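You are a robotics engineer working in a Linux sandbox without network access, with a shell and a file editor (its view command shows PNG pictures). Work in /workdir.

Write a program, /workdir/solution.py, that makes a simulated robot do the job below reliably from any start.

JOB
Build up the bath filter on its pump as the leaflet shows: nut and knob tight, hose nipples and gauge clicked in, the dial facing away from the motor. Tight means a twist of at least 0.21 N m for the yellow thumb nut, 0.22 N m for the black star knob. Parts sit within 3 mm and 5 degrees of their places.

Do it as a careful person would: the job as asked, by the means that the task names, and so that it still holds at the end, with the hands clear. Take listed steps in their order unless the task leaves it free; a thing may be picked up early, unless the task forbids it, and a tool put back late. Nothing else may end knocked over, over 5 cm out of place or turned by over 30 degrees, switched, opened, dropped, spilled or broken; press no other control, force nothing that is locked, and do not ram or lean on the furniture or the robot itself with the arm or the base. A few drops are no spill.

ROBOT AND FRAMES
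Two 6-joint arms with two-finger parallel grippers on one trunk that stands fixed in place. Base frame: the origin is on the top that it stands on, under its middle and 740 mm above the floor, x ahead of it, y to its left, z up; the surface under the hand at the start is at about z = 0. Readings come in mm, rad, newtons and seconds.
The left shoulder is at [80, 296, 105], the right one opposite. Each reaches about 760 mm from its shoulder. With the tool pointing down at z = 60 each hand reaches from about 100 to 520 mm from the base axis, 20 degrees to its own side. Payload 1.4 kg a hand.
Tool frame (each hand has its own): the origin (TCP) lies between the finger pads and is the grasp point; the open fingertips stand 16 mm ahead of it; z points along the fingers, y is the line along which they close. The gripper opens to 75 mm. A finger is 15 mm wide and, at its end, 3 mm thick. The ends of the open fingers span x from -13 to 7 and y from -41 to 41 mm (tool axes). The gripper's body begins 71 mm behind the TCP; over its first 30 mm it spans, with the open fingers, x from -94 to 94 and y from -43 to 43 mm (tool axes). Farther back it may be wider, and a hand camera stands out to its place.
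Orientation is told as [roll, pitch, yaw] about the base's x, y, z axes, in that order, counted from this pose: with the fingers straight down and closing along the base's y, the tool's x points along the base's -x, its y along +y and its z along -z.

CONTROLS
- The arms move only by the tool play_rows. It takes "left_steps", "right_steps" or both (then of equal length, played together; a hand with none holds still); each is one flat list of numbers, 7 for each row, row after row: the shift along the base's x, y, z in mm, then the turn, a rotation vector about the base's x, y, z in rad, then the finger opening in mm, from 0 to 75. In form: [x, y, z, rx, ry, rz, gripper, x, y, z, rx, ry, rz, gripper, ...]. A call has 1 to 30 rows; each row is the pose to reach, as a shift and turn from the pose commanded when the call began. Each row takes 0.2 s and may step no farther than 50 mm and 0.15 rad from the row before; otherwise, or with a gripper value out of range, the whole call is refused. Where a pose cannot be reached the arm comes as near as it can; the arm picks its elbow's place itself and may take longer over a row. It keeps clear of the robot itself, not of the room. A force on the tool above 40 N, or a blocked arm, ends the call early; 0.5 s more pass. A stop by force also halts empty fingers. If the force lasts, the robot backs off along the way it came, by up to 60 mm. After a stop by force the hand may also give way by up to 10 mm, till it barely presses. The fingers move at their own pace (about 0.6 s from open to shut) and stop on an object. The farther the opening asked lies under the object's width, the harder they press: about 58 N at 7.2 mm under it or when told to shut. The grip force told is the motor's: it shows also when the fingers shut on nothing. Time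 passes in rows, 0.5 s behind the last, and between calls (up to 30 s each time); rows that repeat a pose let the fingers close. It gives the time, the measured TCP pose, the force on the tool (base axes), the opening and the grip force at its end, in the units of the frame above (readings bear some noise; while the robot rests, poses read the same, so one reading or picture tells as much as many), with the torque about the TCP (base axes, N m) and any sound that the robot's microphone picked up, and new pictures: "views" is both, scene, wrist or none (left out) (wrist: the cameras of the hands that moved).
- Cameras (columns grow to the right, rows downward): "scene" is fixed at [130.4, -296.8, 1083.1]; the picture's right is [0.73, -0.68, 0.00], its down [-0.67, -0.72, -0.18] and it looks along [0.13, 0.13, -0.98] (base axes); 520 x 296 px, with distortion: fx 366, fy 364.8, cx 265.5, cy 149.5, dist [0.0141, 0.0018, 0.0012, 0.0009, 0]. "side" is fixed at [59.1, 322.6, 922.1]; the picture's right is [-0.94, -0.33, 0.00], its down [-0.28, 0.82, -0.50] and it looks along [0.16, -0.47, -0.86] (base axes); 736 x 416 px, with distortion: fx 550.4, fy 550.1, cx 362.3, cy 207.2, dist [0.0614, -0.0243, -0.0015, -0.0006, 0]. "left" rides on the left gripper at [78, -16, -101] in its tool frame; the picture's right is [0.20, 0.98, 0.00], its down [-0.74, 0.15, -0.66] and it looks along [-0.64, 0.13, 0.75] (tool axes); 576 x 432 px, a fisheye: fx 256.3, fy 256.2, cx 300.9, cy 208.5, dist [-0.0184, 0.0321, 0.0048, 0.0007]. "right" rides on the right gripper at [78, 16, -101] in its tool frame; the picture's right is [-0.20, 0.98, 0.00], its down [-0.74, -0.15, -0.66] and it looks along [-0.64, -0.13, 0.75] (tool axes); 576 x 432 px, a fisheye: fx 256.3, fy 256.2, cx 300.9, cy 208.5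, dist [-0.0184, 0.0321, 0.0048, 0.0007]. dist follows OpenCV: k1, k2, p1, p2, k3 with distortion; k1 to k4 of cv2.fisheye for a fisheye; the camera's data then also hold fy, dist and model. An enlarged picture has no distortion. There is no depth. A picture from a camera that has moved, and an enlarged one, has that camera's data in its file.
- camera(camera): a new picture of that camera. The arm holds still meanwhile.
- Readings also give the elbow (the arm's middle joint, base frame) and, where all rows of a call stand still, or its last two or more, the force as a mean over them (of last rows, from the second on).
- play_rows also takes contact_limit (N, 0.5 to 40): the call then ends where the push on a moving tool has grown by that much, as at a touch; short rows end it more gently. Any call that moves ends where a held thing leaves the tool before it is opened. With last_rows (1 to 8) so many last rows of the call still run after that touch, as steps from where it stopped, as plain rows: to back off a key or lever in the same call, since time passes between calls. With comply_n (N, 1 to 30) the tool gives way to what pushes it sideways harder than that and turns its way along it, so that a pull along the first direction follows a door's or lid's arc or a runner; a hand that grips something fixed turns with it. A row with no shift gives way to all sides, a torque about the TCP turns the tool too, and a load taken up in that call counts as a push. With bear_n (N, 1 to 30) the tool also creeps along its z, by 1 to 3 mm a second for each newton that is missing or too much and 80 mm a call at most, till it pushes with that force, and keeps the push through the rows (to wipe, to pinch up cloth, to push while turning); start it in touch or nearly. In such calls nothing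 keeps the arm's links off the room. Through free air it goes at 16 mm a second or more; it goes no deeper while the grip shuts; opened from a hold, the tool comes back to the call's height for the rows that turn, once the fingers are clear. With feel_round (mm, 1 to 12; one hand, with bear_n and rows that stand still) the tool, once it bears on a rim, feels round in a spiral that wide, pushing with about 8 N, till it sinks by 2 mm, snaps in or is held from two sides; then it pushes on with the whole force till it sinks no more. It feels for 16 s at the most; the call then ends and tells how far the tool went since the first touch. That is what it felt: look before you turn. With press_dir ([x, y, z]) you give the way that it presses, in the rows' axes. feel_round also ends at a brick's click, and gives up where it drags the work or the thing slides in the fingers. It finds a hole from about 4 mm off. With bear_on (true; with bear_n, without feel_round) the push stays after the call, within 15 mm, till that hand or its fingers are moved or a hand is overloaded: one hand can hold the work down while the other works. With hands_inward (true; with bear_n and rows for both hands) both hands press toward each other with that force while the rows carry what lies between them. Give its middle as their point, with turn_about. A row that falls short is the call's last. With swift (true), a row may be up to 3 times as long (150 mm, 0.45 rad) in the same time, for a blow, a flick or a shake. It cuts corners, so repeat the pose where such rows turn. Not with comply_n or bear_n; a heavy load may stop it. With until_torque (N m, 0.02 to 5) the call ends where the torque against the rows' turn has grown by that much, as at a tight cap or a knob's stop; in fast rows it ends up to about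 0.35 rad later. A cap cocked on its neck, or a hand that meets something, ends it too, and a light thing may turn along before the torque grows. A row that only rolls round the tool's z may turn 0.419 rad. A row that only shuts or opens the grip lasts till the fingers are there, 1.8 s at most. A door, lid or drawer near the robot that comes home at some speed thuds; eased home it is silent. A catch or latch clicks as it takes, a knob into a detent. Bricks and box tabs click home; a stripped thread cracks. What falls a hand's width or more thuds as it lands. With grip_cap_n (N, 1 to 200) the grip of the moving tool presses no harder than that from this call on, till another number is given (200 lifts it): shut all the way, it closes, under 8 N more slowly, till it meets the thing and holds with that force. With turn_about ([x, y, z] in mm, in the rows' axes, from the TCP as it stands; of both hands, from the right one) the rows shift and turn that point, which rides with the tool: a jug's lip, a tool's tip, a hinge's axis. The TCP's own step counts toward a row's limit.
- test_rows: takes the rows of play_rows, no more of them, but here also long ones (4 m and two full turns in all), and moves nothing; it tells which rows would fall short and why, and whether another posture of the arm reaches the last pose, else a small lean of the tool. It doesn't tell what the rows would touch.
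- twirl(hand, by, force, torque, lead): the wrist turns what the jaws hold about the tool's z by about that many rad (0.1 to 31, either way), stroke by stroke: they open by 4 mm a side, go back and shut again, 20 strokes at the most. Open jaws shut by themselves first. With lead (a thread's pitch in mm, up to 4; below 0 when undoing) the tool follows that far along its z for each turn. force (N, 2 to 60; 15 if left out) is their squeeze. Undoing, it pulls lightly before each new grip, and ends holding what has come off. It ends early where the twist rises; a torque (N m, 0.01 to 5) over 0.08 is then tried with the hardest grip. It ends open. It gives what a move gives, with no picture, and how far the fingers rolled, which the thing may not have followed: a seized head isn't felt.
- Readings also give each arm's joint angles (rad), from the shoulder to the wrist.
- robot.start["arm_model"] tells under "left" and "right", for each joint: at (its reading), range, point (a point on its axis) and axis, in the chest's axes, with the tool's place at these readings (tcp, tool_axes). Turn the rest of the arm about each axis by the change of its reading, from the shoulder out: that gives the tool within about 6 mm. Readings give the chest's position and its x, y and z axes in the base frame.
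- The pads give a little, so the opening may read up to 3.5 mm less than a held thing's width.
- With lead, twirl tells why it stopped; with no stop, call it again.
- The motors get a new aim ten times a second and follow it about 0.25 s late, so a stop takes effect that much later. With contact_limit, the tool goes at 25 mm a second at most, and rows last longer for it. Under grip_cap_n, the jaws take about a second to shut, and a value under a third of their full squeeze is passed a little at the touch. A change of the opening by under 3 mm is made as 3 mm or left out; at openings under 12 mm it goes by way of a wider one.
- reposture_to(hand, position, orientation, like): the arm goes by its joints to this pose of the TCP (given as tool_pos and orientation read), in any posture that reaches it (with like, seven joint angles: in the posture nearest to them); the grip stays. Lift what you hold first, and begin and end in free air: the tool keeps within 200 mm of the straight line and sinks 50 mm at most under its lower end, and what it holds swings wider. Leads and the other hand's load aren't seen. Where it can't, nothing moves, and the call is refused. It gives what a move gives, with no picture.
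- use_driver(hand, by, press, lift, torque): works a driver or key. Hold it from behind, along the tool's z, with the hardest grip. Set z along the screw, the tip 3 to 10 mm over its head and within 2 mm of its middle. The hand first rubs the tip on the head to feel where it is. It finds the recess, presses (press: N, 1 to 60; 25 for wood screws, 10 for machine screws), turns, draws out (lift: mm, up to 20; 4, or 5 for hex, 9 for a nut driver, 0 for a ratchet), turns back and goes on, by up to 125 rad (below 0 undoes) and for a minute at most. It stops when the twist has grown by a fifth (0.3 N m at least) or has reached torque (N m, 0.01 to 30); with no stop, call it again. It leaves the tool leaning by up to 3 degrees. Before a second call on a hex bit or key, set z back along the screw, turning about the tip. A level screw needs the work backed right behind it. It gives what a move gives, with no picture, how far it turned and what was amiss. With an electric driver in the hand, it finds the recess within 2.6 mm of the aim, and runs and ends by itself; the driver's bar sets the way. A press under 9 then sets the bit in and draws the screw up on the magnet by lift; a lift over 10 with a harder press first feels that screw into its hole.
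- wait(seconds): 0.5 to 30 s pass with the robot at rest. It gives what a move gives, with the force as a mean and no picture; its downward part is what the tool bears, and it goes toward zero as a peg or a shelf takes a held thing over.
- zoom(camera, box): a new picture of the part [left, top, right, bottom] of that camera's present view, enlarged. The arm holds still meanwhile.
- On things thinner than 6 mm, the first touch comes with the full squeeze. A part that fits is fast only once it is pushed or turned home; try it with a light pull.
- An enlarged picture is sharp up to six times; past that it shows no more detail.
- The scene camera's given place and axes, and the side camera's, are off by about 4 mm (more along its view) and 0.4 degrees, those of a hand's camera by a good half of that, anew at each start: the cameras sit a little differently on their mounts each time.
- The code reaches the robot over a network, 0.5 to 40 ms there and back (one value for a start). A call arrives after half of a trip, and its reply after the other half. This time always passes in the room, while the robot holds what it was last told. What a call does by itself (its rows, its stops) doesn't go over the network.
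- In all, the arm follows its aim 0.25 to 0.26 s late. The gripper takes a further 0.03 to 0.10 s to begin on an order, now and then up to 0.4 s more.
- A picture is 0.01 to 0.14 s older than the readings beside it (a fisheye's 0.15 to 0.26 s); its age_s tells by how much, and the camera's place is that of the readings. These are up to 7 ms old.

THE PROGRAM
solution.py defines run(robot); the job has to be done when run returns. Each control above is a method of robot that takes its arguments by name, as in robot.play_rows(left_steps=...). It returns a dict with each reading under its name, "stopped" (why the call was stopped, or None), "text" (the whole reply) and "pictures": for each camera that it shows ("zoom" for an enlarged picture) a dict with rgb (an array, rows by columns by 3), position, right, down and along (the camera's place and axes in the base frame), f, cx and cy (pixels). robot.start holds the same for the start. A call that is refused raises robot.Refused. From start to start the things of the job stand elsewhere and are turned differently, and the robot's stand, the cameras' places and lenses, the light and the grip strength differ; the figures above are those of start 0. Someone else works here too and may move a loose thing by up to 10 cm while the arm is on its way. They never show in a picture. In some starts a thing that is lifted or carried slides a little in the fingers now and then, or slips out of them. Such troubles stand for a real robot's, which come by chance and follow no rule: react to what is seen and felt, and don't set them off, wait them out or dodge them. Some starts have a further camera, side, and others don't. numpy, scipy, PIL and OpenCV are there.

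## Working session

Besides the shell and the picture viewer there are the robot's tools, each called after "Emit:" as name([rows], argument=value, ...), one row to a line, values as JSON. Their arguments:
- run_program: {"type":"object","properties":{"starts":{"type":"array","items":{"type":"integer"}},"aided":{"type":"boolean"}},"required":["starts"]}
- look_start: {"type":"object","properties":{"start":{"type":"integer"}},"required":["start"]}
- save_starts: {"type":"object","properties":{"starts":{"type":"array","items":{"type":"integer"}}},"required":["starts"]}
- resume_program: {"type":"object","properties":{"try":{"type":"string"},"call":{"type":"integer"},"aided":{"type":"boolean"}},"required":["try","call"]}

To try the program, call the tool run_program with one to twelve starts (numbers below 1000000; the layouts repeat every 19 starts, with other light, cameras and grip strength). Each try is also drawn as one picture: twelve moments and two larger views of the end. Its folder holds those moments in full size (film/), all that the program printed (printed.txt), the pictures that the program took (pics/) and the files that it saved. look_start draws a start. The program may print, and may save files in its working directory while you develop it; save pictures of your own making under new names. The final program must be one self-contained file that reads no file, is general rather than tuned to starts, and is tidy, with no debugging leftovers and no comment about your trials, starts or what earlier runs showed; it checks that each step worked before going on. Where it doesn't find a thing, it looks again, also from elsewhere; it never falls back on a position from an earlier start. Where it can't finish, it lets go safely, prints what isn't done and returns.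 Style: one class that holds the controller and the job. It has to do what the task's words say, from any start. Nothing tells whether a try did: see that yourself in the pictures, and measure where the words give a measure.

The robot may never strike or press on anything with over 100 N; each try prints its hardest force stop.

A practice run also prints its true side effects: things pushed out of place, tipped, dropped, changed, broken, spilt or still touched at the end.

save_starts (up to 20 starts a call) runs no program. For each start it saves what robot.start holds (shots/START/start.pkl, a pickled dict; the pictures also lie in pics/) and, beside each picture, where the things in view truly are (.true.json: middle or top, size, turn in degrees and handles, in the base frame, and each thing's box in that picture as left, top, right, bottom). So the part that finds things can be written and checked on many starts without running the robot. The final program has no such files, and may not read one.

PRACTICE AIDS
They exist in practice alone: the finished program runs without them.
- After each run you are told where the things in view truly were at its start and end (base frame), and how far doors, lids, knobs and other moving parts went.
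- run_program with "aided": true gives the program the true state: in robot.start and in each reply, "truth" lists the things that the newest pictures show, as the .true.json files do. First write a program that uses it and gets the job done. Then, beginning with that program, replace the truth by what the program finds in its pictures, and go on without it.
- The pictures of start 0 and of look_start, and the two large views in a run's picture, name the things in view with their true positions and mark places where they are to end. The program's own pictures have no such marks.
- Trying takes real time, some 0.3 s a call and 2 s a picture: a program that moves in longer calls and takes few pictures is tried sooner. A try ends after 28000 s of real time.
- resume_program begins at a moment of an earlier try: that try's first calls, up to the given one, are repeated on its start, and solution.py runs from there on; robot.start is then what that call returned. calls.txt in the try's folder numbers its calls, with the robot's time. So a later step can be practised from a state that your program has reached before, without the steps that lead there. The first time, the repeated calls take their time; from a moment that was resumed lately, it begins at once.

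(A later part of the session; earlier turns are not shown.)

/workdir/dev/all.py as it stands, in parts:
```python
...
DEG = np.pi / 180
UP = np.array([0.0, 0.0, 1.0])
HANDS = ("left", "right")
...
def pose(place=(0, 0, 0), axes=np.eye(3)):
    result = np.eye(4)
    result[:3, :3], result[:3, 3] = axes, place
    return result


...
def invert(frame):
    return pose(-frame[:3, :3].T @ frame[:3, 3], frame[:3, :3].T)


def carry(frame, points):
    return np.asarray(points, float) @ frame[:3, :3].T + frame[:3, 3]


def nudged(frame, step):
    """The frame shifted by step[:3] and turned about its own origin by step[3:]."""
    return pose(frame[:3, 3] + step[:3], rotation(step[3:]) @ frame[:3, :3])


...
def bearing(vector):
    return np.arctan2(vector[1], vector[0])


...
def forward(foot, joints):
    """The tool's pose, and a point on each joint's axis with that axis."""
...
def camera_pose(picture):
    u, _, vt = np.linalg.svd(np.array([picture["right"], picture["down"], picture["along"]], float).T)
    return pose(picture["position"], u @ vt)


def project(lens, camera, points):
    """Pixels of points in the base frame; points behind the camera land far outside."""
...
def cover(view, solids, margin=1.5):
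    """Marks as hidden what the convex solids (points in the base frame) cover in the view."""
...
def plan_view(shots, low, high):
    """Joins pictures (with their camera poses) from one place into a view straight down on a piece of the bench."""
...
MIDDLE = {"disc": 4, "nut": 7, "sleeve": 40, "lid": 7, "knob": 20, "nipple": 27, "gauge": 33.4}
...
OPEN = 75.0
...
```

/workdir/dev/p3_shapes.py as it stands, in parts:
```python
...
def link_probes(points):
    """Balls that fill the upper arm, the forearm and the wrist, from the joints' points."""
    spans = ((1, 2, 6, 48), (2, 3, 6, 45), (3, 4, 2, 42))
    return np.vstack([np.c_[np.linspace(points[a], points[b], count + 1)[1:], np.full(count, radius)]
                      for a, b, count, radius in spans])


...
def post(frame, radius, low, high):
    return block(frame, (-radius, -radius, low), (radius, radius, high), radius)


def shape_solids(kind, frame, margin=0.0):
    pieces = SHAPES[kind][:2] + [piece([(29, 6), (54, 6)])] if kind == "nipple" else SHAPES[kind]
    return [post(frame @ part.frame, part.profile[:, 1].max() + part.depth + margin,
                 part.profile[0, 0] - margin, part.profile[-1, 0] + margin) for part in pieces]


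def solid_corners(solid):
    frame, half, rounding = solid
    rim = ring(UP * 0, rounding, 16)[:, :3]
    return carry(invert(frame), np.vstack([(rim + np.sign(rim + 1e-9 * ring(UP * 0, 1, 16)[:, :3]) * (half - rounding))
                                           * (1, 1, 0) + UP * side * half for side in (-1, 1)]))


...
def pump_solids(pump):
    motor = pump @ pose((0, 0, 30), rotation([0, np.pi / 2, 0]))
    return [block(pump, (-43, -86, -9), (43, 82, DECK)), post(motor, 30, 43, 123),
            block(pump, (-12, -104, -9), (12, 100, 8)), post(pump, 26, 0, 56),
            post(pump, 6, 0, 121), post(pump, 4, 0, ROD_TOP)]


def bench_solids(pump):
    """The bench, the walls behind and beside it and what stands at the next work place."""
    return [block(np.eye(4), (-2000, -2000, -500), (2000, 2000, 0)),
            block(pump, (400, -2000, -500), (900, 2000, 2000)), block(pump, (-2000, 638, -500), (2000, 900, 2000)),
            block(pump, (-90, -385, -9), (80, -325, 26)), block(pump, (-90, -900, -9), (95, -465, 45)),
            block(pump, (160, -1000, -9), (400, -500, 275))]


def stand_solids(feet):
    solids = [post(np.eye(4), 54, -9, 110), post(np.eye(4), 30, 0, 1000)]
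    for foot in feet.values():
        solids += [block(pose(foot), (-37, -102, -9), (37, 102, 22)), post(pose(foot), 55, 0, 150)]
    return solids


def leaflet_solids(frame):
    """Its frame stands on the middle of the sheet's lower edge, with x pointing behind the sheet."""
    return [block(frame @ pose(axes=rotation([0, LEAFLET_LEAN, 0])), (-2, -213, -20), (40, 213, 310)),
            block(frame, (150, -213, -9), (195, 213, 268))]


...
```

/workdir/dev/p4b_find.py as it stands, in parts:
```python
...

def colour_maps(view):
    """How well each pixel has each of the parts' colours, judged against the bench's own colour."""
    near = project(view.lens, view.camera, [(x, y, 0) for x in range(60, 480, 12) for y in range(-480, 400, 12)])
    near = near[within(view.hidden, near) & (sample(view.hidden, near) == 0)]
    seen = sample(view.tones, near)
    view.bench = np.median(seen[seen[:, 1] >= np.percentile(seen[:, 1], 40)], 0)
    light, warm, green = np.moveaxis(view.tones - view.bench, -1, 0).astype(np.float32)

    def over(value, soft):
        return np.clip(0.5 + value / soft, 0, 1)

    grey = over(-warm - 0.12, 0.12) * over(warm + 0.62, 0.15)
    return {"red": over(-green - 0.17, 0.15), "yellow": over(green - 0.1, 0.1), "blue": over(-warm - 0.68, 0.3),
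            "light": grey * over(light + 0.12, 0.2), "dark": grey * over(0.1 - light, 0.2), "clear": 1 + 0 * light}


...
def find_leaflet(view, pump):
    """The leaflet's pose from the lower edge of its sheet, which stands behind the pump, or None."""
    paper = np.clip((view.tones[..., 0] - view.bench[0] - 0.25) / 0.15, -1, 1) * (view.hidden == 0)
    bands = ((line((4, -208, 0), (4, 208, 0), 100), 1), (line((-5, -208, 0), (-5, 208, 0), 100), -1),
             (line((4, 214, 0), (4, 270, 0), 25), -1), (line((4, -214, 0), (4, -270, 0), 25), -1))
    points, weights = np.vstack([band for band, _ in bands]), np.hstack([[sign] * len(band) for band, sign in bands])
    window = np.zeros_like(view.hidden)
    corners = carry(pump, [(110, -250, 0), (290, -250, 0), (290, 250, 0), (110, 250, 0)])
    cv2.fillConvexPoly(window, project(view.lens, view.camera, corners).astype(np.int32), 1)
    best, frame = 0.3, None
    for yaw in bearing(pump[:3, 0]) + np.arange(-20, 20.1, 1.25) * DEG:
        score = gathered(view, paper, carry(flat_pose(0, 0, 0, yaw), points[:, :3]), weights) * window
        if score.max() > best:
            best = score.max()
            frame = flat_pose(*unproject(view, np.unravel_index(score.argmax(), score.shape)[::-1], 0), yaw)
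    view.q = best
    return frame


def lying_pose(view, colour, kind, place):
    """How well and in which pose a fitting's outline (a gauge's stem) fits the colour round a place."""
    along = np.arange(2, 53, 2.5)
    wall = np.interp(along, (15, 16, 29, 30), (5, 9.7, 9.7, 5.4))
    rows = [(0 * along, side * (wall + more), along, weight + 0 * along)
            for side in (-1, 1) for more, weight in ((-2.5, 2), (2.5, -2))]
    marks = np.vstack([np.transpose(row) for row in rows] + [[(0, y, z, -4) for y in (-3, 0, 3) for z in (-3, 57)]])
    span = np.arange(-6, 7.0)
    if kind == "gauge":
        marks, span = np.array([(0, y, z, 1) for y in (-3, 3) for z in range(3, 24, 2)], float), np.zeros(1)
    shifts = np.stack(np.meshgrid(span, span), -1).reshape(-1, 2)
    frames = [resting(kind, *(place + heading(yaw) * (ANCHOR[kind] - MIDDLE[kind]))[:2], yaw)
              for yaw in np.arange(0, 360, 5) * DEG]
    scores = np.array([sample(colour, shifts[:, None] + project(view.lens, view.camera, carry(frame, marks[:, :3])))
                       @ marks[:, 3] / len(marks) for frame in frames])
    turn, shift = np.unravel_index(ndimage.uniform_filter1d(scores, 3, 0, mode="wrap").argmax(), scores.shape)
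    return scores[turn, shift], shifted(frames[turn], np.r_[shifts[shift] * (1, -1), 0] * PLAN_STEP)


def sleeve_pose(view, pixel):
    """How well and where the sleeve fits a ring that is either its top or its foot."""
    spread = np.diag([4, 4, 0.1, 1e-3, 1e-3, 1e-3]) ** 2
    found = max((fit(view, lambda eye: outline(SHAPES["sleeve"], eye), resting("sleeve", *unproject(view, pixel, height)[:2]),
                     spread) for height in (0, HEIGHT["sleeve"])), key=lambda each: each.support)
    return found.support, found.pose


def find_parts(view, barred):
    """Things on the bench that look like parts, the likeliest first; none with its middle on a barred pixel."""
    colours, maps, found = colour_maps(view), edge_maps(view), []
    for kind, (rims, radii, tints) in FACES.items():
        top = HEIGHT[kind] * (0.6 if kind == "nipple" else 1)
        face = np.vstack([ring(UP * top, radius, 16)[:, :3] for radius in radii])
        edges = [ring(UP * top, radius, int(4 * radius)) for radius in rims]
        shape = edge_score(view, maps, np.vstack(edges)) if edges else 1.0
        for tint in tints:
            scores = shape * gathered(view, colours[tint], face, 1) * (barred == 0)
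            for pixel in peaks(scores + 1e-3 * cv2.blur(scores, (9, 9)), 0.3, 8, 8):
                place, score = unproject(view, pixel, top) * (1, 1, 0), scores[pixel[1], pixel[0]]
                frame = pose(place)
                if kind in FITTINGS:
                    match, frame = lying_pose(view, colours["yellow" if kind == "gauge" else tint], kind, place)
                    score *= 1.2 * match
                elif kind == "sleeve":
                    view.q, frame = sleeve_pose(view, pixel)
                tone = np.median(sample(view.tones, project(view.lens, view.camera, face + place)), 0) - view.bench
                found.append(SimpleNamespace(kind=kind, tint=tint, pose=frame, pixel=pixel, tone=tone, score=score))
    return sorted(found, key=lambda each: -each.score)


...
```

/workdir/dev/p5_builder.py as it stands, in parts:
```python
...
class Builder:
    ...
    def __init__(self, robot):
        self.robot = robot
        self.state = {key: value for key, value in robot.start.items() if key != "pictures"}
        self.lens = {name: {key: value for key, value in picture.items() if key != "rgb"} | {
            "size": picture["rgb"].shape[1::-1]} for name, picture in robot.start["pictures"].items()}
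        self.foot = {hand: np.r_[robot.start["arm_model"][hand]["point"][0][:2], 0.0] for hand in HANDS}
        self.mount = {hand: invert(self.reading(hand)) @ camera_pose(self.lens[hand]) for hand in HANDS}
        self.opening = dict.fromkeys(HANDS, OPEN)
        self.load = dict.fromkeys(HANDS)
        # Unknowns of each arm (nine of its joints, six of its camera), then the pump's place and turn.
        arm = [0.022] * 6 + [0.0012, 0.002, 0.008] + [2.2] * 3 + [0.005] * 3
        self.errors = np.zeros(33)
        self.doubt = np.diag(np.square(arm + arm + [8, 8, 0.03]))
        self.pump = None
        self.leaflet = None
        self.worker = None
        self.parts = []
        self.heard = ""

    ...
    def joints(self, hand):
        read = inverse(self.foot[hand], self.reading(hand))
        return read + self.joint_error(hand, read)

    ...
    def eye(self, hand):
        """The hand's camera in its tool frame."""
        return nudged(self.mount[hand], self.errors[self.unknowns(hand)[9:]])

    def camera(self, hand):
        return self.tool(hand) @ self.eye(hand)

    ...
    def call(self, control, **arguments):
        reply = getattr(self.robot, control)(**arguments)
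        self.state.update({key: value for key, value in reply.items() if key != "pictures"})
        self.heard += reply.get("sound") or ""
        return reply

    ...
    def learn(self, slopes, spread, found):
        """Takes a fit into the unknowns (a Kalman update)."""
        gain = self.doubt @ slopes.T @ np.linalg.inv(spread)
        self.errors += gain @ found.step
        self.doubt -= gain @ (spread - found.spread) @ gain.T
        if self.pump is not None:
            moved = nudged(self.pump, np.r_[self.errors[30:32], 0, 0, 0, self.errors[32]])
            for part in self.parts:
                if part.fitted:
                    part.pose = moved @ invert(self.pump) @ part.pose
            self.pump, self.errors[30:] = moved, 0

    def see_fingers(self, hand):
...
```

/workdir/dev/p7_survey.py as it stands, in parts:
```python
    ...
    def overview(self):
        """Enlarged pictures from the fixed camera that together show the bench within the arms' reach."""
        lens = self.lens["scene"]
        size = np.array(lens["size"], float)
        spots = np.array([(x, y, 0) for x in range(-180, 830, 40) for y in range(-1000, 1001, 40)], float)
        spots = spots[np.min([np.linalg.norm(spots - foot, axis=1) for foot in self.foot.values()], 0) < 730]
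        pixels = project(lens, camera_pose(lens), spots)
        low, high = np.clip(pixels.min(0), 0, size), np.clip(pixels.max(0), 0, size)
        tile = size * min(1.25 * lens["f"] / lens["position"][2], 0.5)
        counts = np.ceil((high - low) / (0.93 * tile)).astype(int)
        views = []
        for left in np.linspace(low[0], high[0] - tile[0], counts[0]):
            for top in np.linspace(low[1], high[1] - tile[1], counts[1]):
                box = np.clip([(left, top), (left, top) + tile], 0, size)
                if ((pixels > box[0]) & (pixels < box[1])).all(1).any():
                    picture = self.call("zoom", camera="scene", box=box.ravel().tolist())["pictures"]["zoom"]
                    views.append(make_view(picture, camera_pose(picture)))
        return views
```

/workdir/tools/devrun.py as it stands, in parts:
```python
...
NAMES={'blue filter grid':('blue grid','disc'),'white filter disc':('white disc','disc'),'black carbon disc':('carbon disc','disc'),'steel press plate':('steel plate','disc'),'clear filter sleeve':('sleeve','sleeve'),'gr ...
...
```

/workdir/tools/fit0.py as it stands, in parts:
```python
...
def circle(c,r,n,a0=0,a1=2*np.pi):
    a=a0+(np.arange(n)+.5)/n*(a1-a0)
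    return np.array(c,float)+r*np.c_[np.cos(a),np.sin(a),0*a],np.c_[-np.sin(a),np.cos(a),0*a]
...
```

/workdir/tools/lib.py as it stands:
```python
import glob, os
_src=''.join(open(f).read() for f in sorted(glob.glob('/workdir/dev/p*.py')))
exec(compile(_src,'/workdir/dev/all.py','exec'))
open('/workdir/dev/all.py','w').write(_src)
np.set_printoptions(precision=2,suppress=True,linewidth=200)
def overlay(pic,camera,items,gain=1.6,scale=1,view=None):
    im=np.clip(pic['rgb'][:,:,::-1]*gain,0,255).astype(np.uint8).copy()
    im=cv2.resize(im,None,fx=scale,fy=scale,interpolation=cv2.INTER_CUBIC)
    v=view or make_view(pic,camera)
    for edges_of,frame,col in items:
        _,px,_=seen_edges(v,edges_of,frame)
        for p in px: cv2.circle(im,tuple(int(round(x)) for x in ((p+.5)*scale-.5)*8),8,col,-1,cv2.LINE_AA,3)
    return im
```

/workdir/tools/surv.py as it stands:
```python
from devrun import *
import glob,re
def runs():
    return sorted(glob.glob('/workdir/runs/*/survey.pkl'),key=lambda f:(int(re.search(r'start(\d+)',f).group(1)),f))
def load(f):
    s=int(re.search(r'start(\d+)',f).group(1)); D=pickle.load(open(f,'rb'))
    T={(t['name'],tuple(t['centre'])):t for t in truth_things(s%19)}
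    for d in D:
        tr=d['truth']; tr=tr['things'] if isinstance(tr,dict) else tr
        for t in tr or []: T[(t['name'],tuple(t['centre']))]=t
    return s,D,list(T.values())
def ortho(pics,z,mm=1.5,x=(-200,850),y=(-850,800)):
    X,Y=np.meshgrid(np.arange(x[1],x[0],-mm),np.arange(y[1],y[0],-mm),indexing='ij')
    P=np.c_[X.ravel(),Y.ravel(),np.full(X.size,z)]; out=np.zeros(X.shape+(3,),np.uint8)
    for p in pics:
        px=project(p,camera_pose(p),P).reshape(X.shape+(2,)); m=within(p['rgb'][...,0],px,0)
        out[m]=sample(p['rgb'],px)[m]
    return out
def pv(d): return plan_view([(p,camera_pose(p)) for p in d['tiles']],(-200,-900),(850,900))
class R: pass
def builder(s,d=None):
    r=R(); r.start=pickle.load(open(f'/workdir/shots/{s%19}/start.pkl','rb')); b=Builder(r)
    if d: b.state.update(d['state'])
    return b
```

View /workdir/view/m.png

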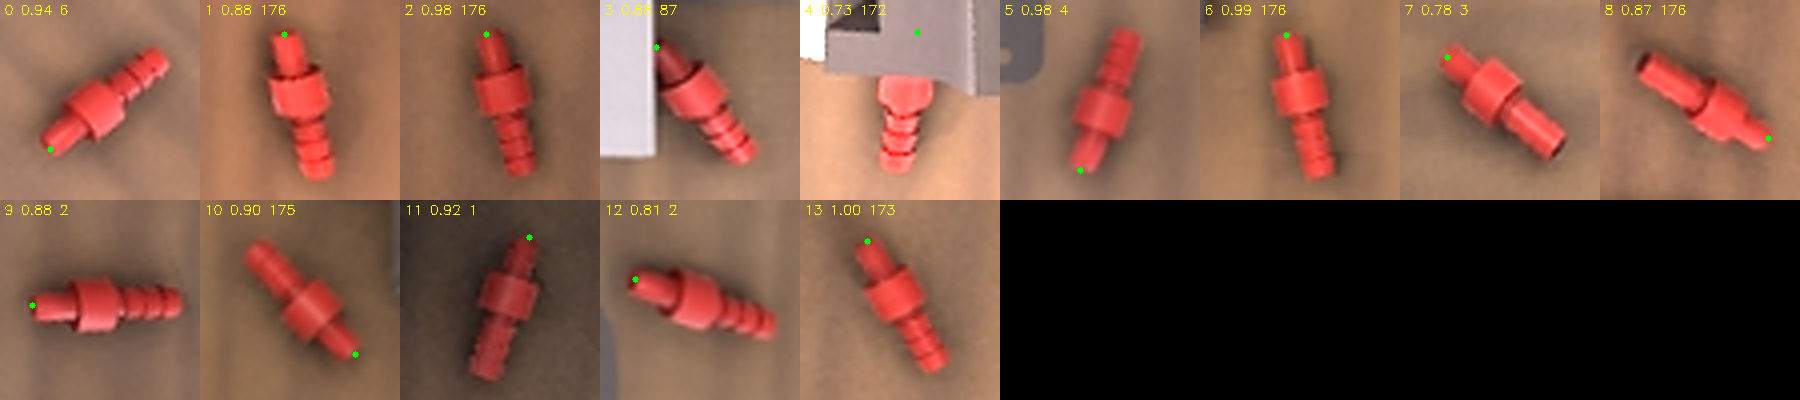

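```bash
cd /workdir
python3 - <<'E'
s=open('dev/p4b_find.py').read()
s=s.replace('''    turn, shift = np.unravel_index(ndimage.uniform_filter1d(scores, 3, 0, mode="wrap").argmax(), scores.shape)
''','''    turn, shift = np.unravel_index(ndimage.gaussian_filter1d(scores, 1.5, 0, mode="wrap").argmax(), scores.shape)
''')
s=s.replace('''    view.q = best
''','')
s=s.replace('''                    view.q, frame = sleeve_pose(view, pixel)''','''                    match, frame = sleeve_pose(view, pixel)
                    score = (score + match) / 2''')
s=s.replace('''    return sorted(found, key=lambda each: -each.score)
''','''    kept = []
    for each in sorted(found, key=lambda each: -each.score):
        if all(np.linalg.norm(each.pixel - other.pixel) > 16 and apart(each, other) > 20 for other in kept):
            kept.append(each)
    return kept
''')
s=s.replace('''def colour_maps(view):''','''def middle(part):
    return carry(part.pose, UP * MIDDLE[part.kind])


def apart(part, other):
    return np.linalg.norm((middle(part) - middle(other))[:2])


def colour_maps(view):''')
open('dev/p4b_find.py','w').write(s)

s=open('dev/p7_survey.py').read()
s=s[:s.index('        views = []')]
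s+='''        shots = []
        for left in np.linspace(low[0], high[0] - tile[0], counts[0]):
            for top in np.linspace(low[1], high[1] - tile[1], counts[1]):
                box = np.clip([(left, top), (left, top) + tile], 0, size)
                if ((pixels > box[0]) & (pixels < box[1])).all(1).any():
                    picture = self.call("zoom", camera="scene", box=box.ravel().tolist())["pictures"]["zoom"]
                    shots.append((picture, self.scene_error @ camera_pose(picture)))
        return plan_view(shots, (-200, -900), (850, 900))

    def barred(self, view):
        """Where no loose part can be seen in a view straight down."""
        marks = SimpleNamespace(lens=view.lens, camera=view.camera, hidden=np.ones_like(view.hidden))
        corners = project(view.lens, view.camera, carry(self.pump, BENCH))
        cv2.fillConvexPoly(marks.hidden, corners.astype(np.int32), 0)
        solids = pump_solids(self.pump)[:2] + bench_solids(self.pump)[3:] + stand_solids(self.foot)
        solids += [] if self.leaflet is None else leaflet_solids(self.leaflet)
        solids += [solid for part in self.parts if part.fitted for solid in shape_solids(part.kind, part.pose)]
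        cover(marks, [solid_corners(solid) for solid in solids], 0)
        for hand in HANDS:
            tool, points, _ = forward(self.foot[hand], self.joints(hand))
            probes = self.probes(hand, OPEN)
            for *centre, radius in np.vstack([link_probes(points), np.c_[carry(tool, probes[:, :3]), probes[:, 3]]]):
                depth = view.camera[2, 3] - centre[2]
                if depth > radius + 20:
                    pixel = project(view.lens, view.camera, centre)[0].astype(int)
                    cv2.circle(marks.hidden, tuple(pixel), int(max(radius, 6) * view.lens["f"] / depth), 1, -1)
        return marks.hidden | view.hidden
'''
open('dev/p7_survey.py','w').write(s)
s=open('dev/p3_shapes.py').read()
s=s.replace('''def bench_solids(pump):''','''BENCH = [(-480, -600, 0), (400, -600, 0), (400, 640, 0), (-480, 640, 0)]


def bench_solids(pump):''')
s=s.replace("post(np.eye(4), 30, 0, 1000)]","post(np.eye(4), 30, 0, 260)]")
open('dev/p3_shapes.py','w').write(s)
s=open('dev/p5_builder.py').read()
s=s.replace('''        self.worker = None
''','''        self.scene_error = np.eye(4)
''')
s=s.replace('''            moved = nudged(self.pump, np.r_[self.errors[30:32], 0, 0, 0, self.errors[32]])
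            for part in self.parts:
                if part.fitted:
                    part.pose = moved @ invert(self.pump) @ part.pose
            self.pump, self.errors[30:] = moved, 0
''','''            change = nudged(self.pump, np.r_[self.errors[30:32], 0, 0, 0, self.errors[32]]) @ invert(self.pump)
            self.pump, self.scene_error, self.errors[30:] = change @ self.pump, change @ self.scene_error, 0
            self.leaflet = None if self.leaflet is None else change @ self.leaflet
            for part in self.parts:
                part.pose = None if part.pose is None else change @ part.pose
''')
open('dev/p5_builder.py','w').write(s)
E
cat > /tmp/s8.py <<'E'
import sys; sys.path.insert(0,'/workdir/tools')
from surv import *
import lib, devrun; lib.fit=fit=devrun._fit
import collections
PL=pickle.load(open('/tmp/pl.pkl','rb')); W={}
TINT={'blue grid':'blue','white disc':'light','steel plate':'light','carbon disc':'dark','nut':'yellow','lid':'light','knob':'dark','sleeve':'clear','red nipple':'red','blue nipple':'blue','gauge':'dark'}
for f in runs():
    s,D,T=load(f)
    if '018_start2' in f or s%2!=int(sys.argv[1]): continue
    parts=[(NAMES[x['name']],x) for x in T if x['name'] in NAMES]
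    for d in D:
        v=pv(d); b=builder(s,d); b.pump,b.leaflet=PL[s]
        F=find_parts(v,b.barred(v)); fa=[]; lo=[]; tn={}; seen=set()
        for c in F:
            mid=middle(c); (nm,k),x=min(parts,key=lambda p:np.linalg.norm(np.array(p[1]['centre'][:2])-mid[:2])); dist=np.linalg.norm(np.array(x['centre'][:2])-mid[:2])
            if dist<26 and k==c.kind and TINT[nm]==c.tint:
                tn[nm]=c.tone; seen.add(id(x))
                if c.score>x.get('sc',0): x['sc']=c.score; x['yaw_seen']=bearing(-c.pose[:3,2])
                if c.score<.7: lo.append((nm,round(float(c.score),2)))
            elif c.score>.45: fa.append((c.kind,c.tint,round(float(c.score),2),nm if dist<50 else mid[:2].round()))
        print(s,d['swing'],'n',len(seen),'low',lo,'FALSE',fa,'w-s',tn['white disc']-tn['steel plate'] if 'white disc' in tn and 'steel plate' in tn else '')
    W[s]=[(nm,k,x['centre'],x.get('yaw_seen',(x['yaw']+90)*DEG)) for (nm,k),x in parts]
pickle.dump(W,open(f'/tmp/w{sys.argv[1]}.pkl','wb'))
E
export OMP_NUM_THREADS=1 OPENBLAS_NUM_THREADS=1; (timeout 500 python3 -u /tmp/s8.py 0 > /tmp/o0 2>&1 &  sleep 1; timeout 500 python3 -u /tmp/s8.py 1 > /tmp/o1 2>&1; wait); cat /tmp/o0 /tmp/o1 | sed 's/array//g'
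```

```text
0 0 n 12 low [] FALSE [('knob', 'dark', 0.46, ([ 277., -366.])), ('knob', 'dark', 0.46, ([238., 452.])), ('nipple', 'blue', 0.45, 'blue grid')] w-s [0.2  0.07 0.04]
0 1.3 n 13 low [] FALSE [] w-s [0.2  0.07 0.04]
2 None n 12 low [] FALSE [] w-s [0.23 0.07 0.05]
2 0 n 11 low [] FALSE [] w-s [0.21 0.04 0.05]
4 None n 12 low [('sleeve', 0.58)] FALSE [] w-s [0.1  0.04 0.04]
4 0 n 13 low [] FALSE [('knob', 'dark', 0.47, ([218., 423.]))] w-s [0.08 0.07 0.02]
6 None n 11 low [('lid', 0.68)] FALSE [] w-s [-0.01  0.05  0.02]
6 0 n 11 low [] FALSE [('sleeve', 'clear', 0.49, 'lid')] w-s [0.01 0.04 0.02]
8 None n 10 low [] FALSE [('nipple', 'blue', 0.45, 'blue grid'), ('nipple', 'blue', 0.45, 'blue grid')] w-s 
8 0 n 10 low [] FALSE [] w-s 
10 None n 13 low [('sleeve', 0.69), ('white disc', 0.5)] FALSE [('knob', 'dark', 0.45, 'sleeve')] w-s [ 0.23 -0.03  0.04]
10 0 n 13 low [('sleeve', 0.68)] FALSE [] w-s [ 0.1  -0.03  0.04]
12 None n 8 low [] FALSE [('disc', 'dark', 0.5, 'sleeve'), ('knob', 'dark', 0.48, 'sleeve')] w-s [0.06 0.08 0.02]
12 0 n 10 low [('sleeve', 0.6)] FALSE [('knob', 'dark', 0.46, 'sleeve')] w-s [0.04 0.08 0.02]
1 0 n 10 low [('sleeve', 0.65)] FALSE [] w-s [0.03 0.1  0.02]
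1 1.3 n 12 low [('sleeve', 0.62), ('carbon disc', 0.42)] FALSE [('knob', 'dark', 0.46, ([123., 543.]))] w-s [0.05 0.1  0.02]
3 None n 11 low [('blue grid', 0.51), ('sleeve', 0.44)] FALSE [('sleeve', 'clear', 0.47, ([ -81., -266.]))] w-s [0.18 0.04 0.03]
3 0 n 8 low [('sleeve', 0.48)] FALSE [('knob', 'dark', 0.58, 'carbon disc'), ('knob', 'dark', 0.48, 'nut'), ('sleeve', 'clear', 0.48, ([ -81., -267.]))] w-s 
5 None n 13 low [('lid', 0.47)] FALSE [] w-s [0.16 0.04 0.04]
5 0 n 11 low [('lid', 0.68)] FALSE [] w-s [0.13 0.04 0.04]
7 None n 12 low [('sleeve', 0.68)] FALSE [] w-s [0.17 0.04 0.04]
7 0 n 13 low [('sleeve', 0.67)] FALSE [] w-s [0.19 0.04 0.04]
9 None n 10 low [] FALSE [] w-s [0.1  0.03 0.02]
9 0 n 11 low [] FALSE [] w-s [0.09 0.03 0.02]
11 None n 12 low [('red nipple', 0.61), ('sleeve', 0.5)] FALSE [] w-s [0.12 0.04 0.04]
11 0 n 12 low [] FALSE [('knob', 'dark', 0.5, ([ 269., -399.]))] w-s [0.12 0.03 0.04]
13 None n 12 low [('sleeve', 0.61)] FALSE [] w-s 
13 0 n 12 low [('sleeve', 0.61)] FALSE [] w-s 
```

```bash
cd /workdir; wc -l dev/*.py tools/*.py
```

```text
  1207 dev/all.py
   173 dev/p1_math.py
   250 dev/p2_vision.py
   150 dev/p3_shapes.py
    55 dev/p4_kinds.py
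   144 dev/p4b_find.py
   364 dev/p5_builder.py
    20 dev/p6_job.py
    51 dev/p7_survey.py
    44 tools/base.py
    68 tools/devrun.py
    38 tools/exp.py
    43 tools/fit0.py
    45 tools/kin.py
    13 tools/lib.py
    18 tools/montage.py
    36 tools/shapefit.py
    24 tools/surv.py
    15 tools/views.py
    42 tools/vis0.py
  2800 total
```

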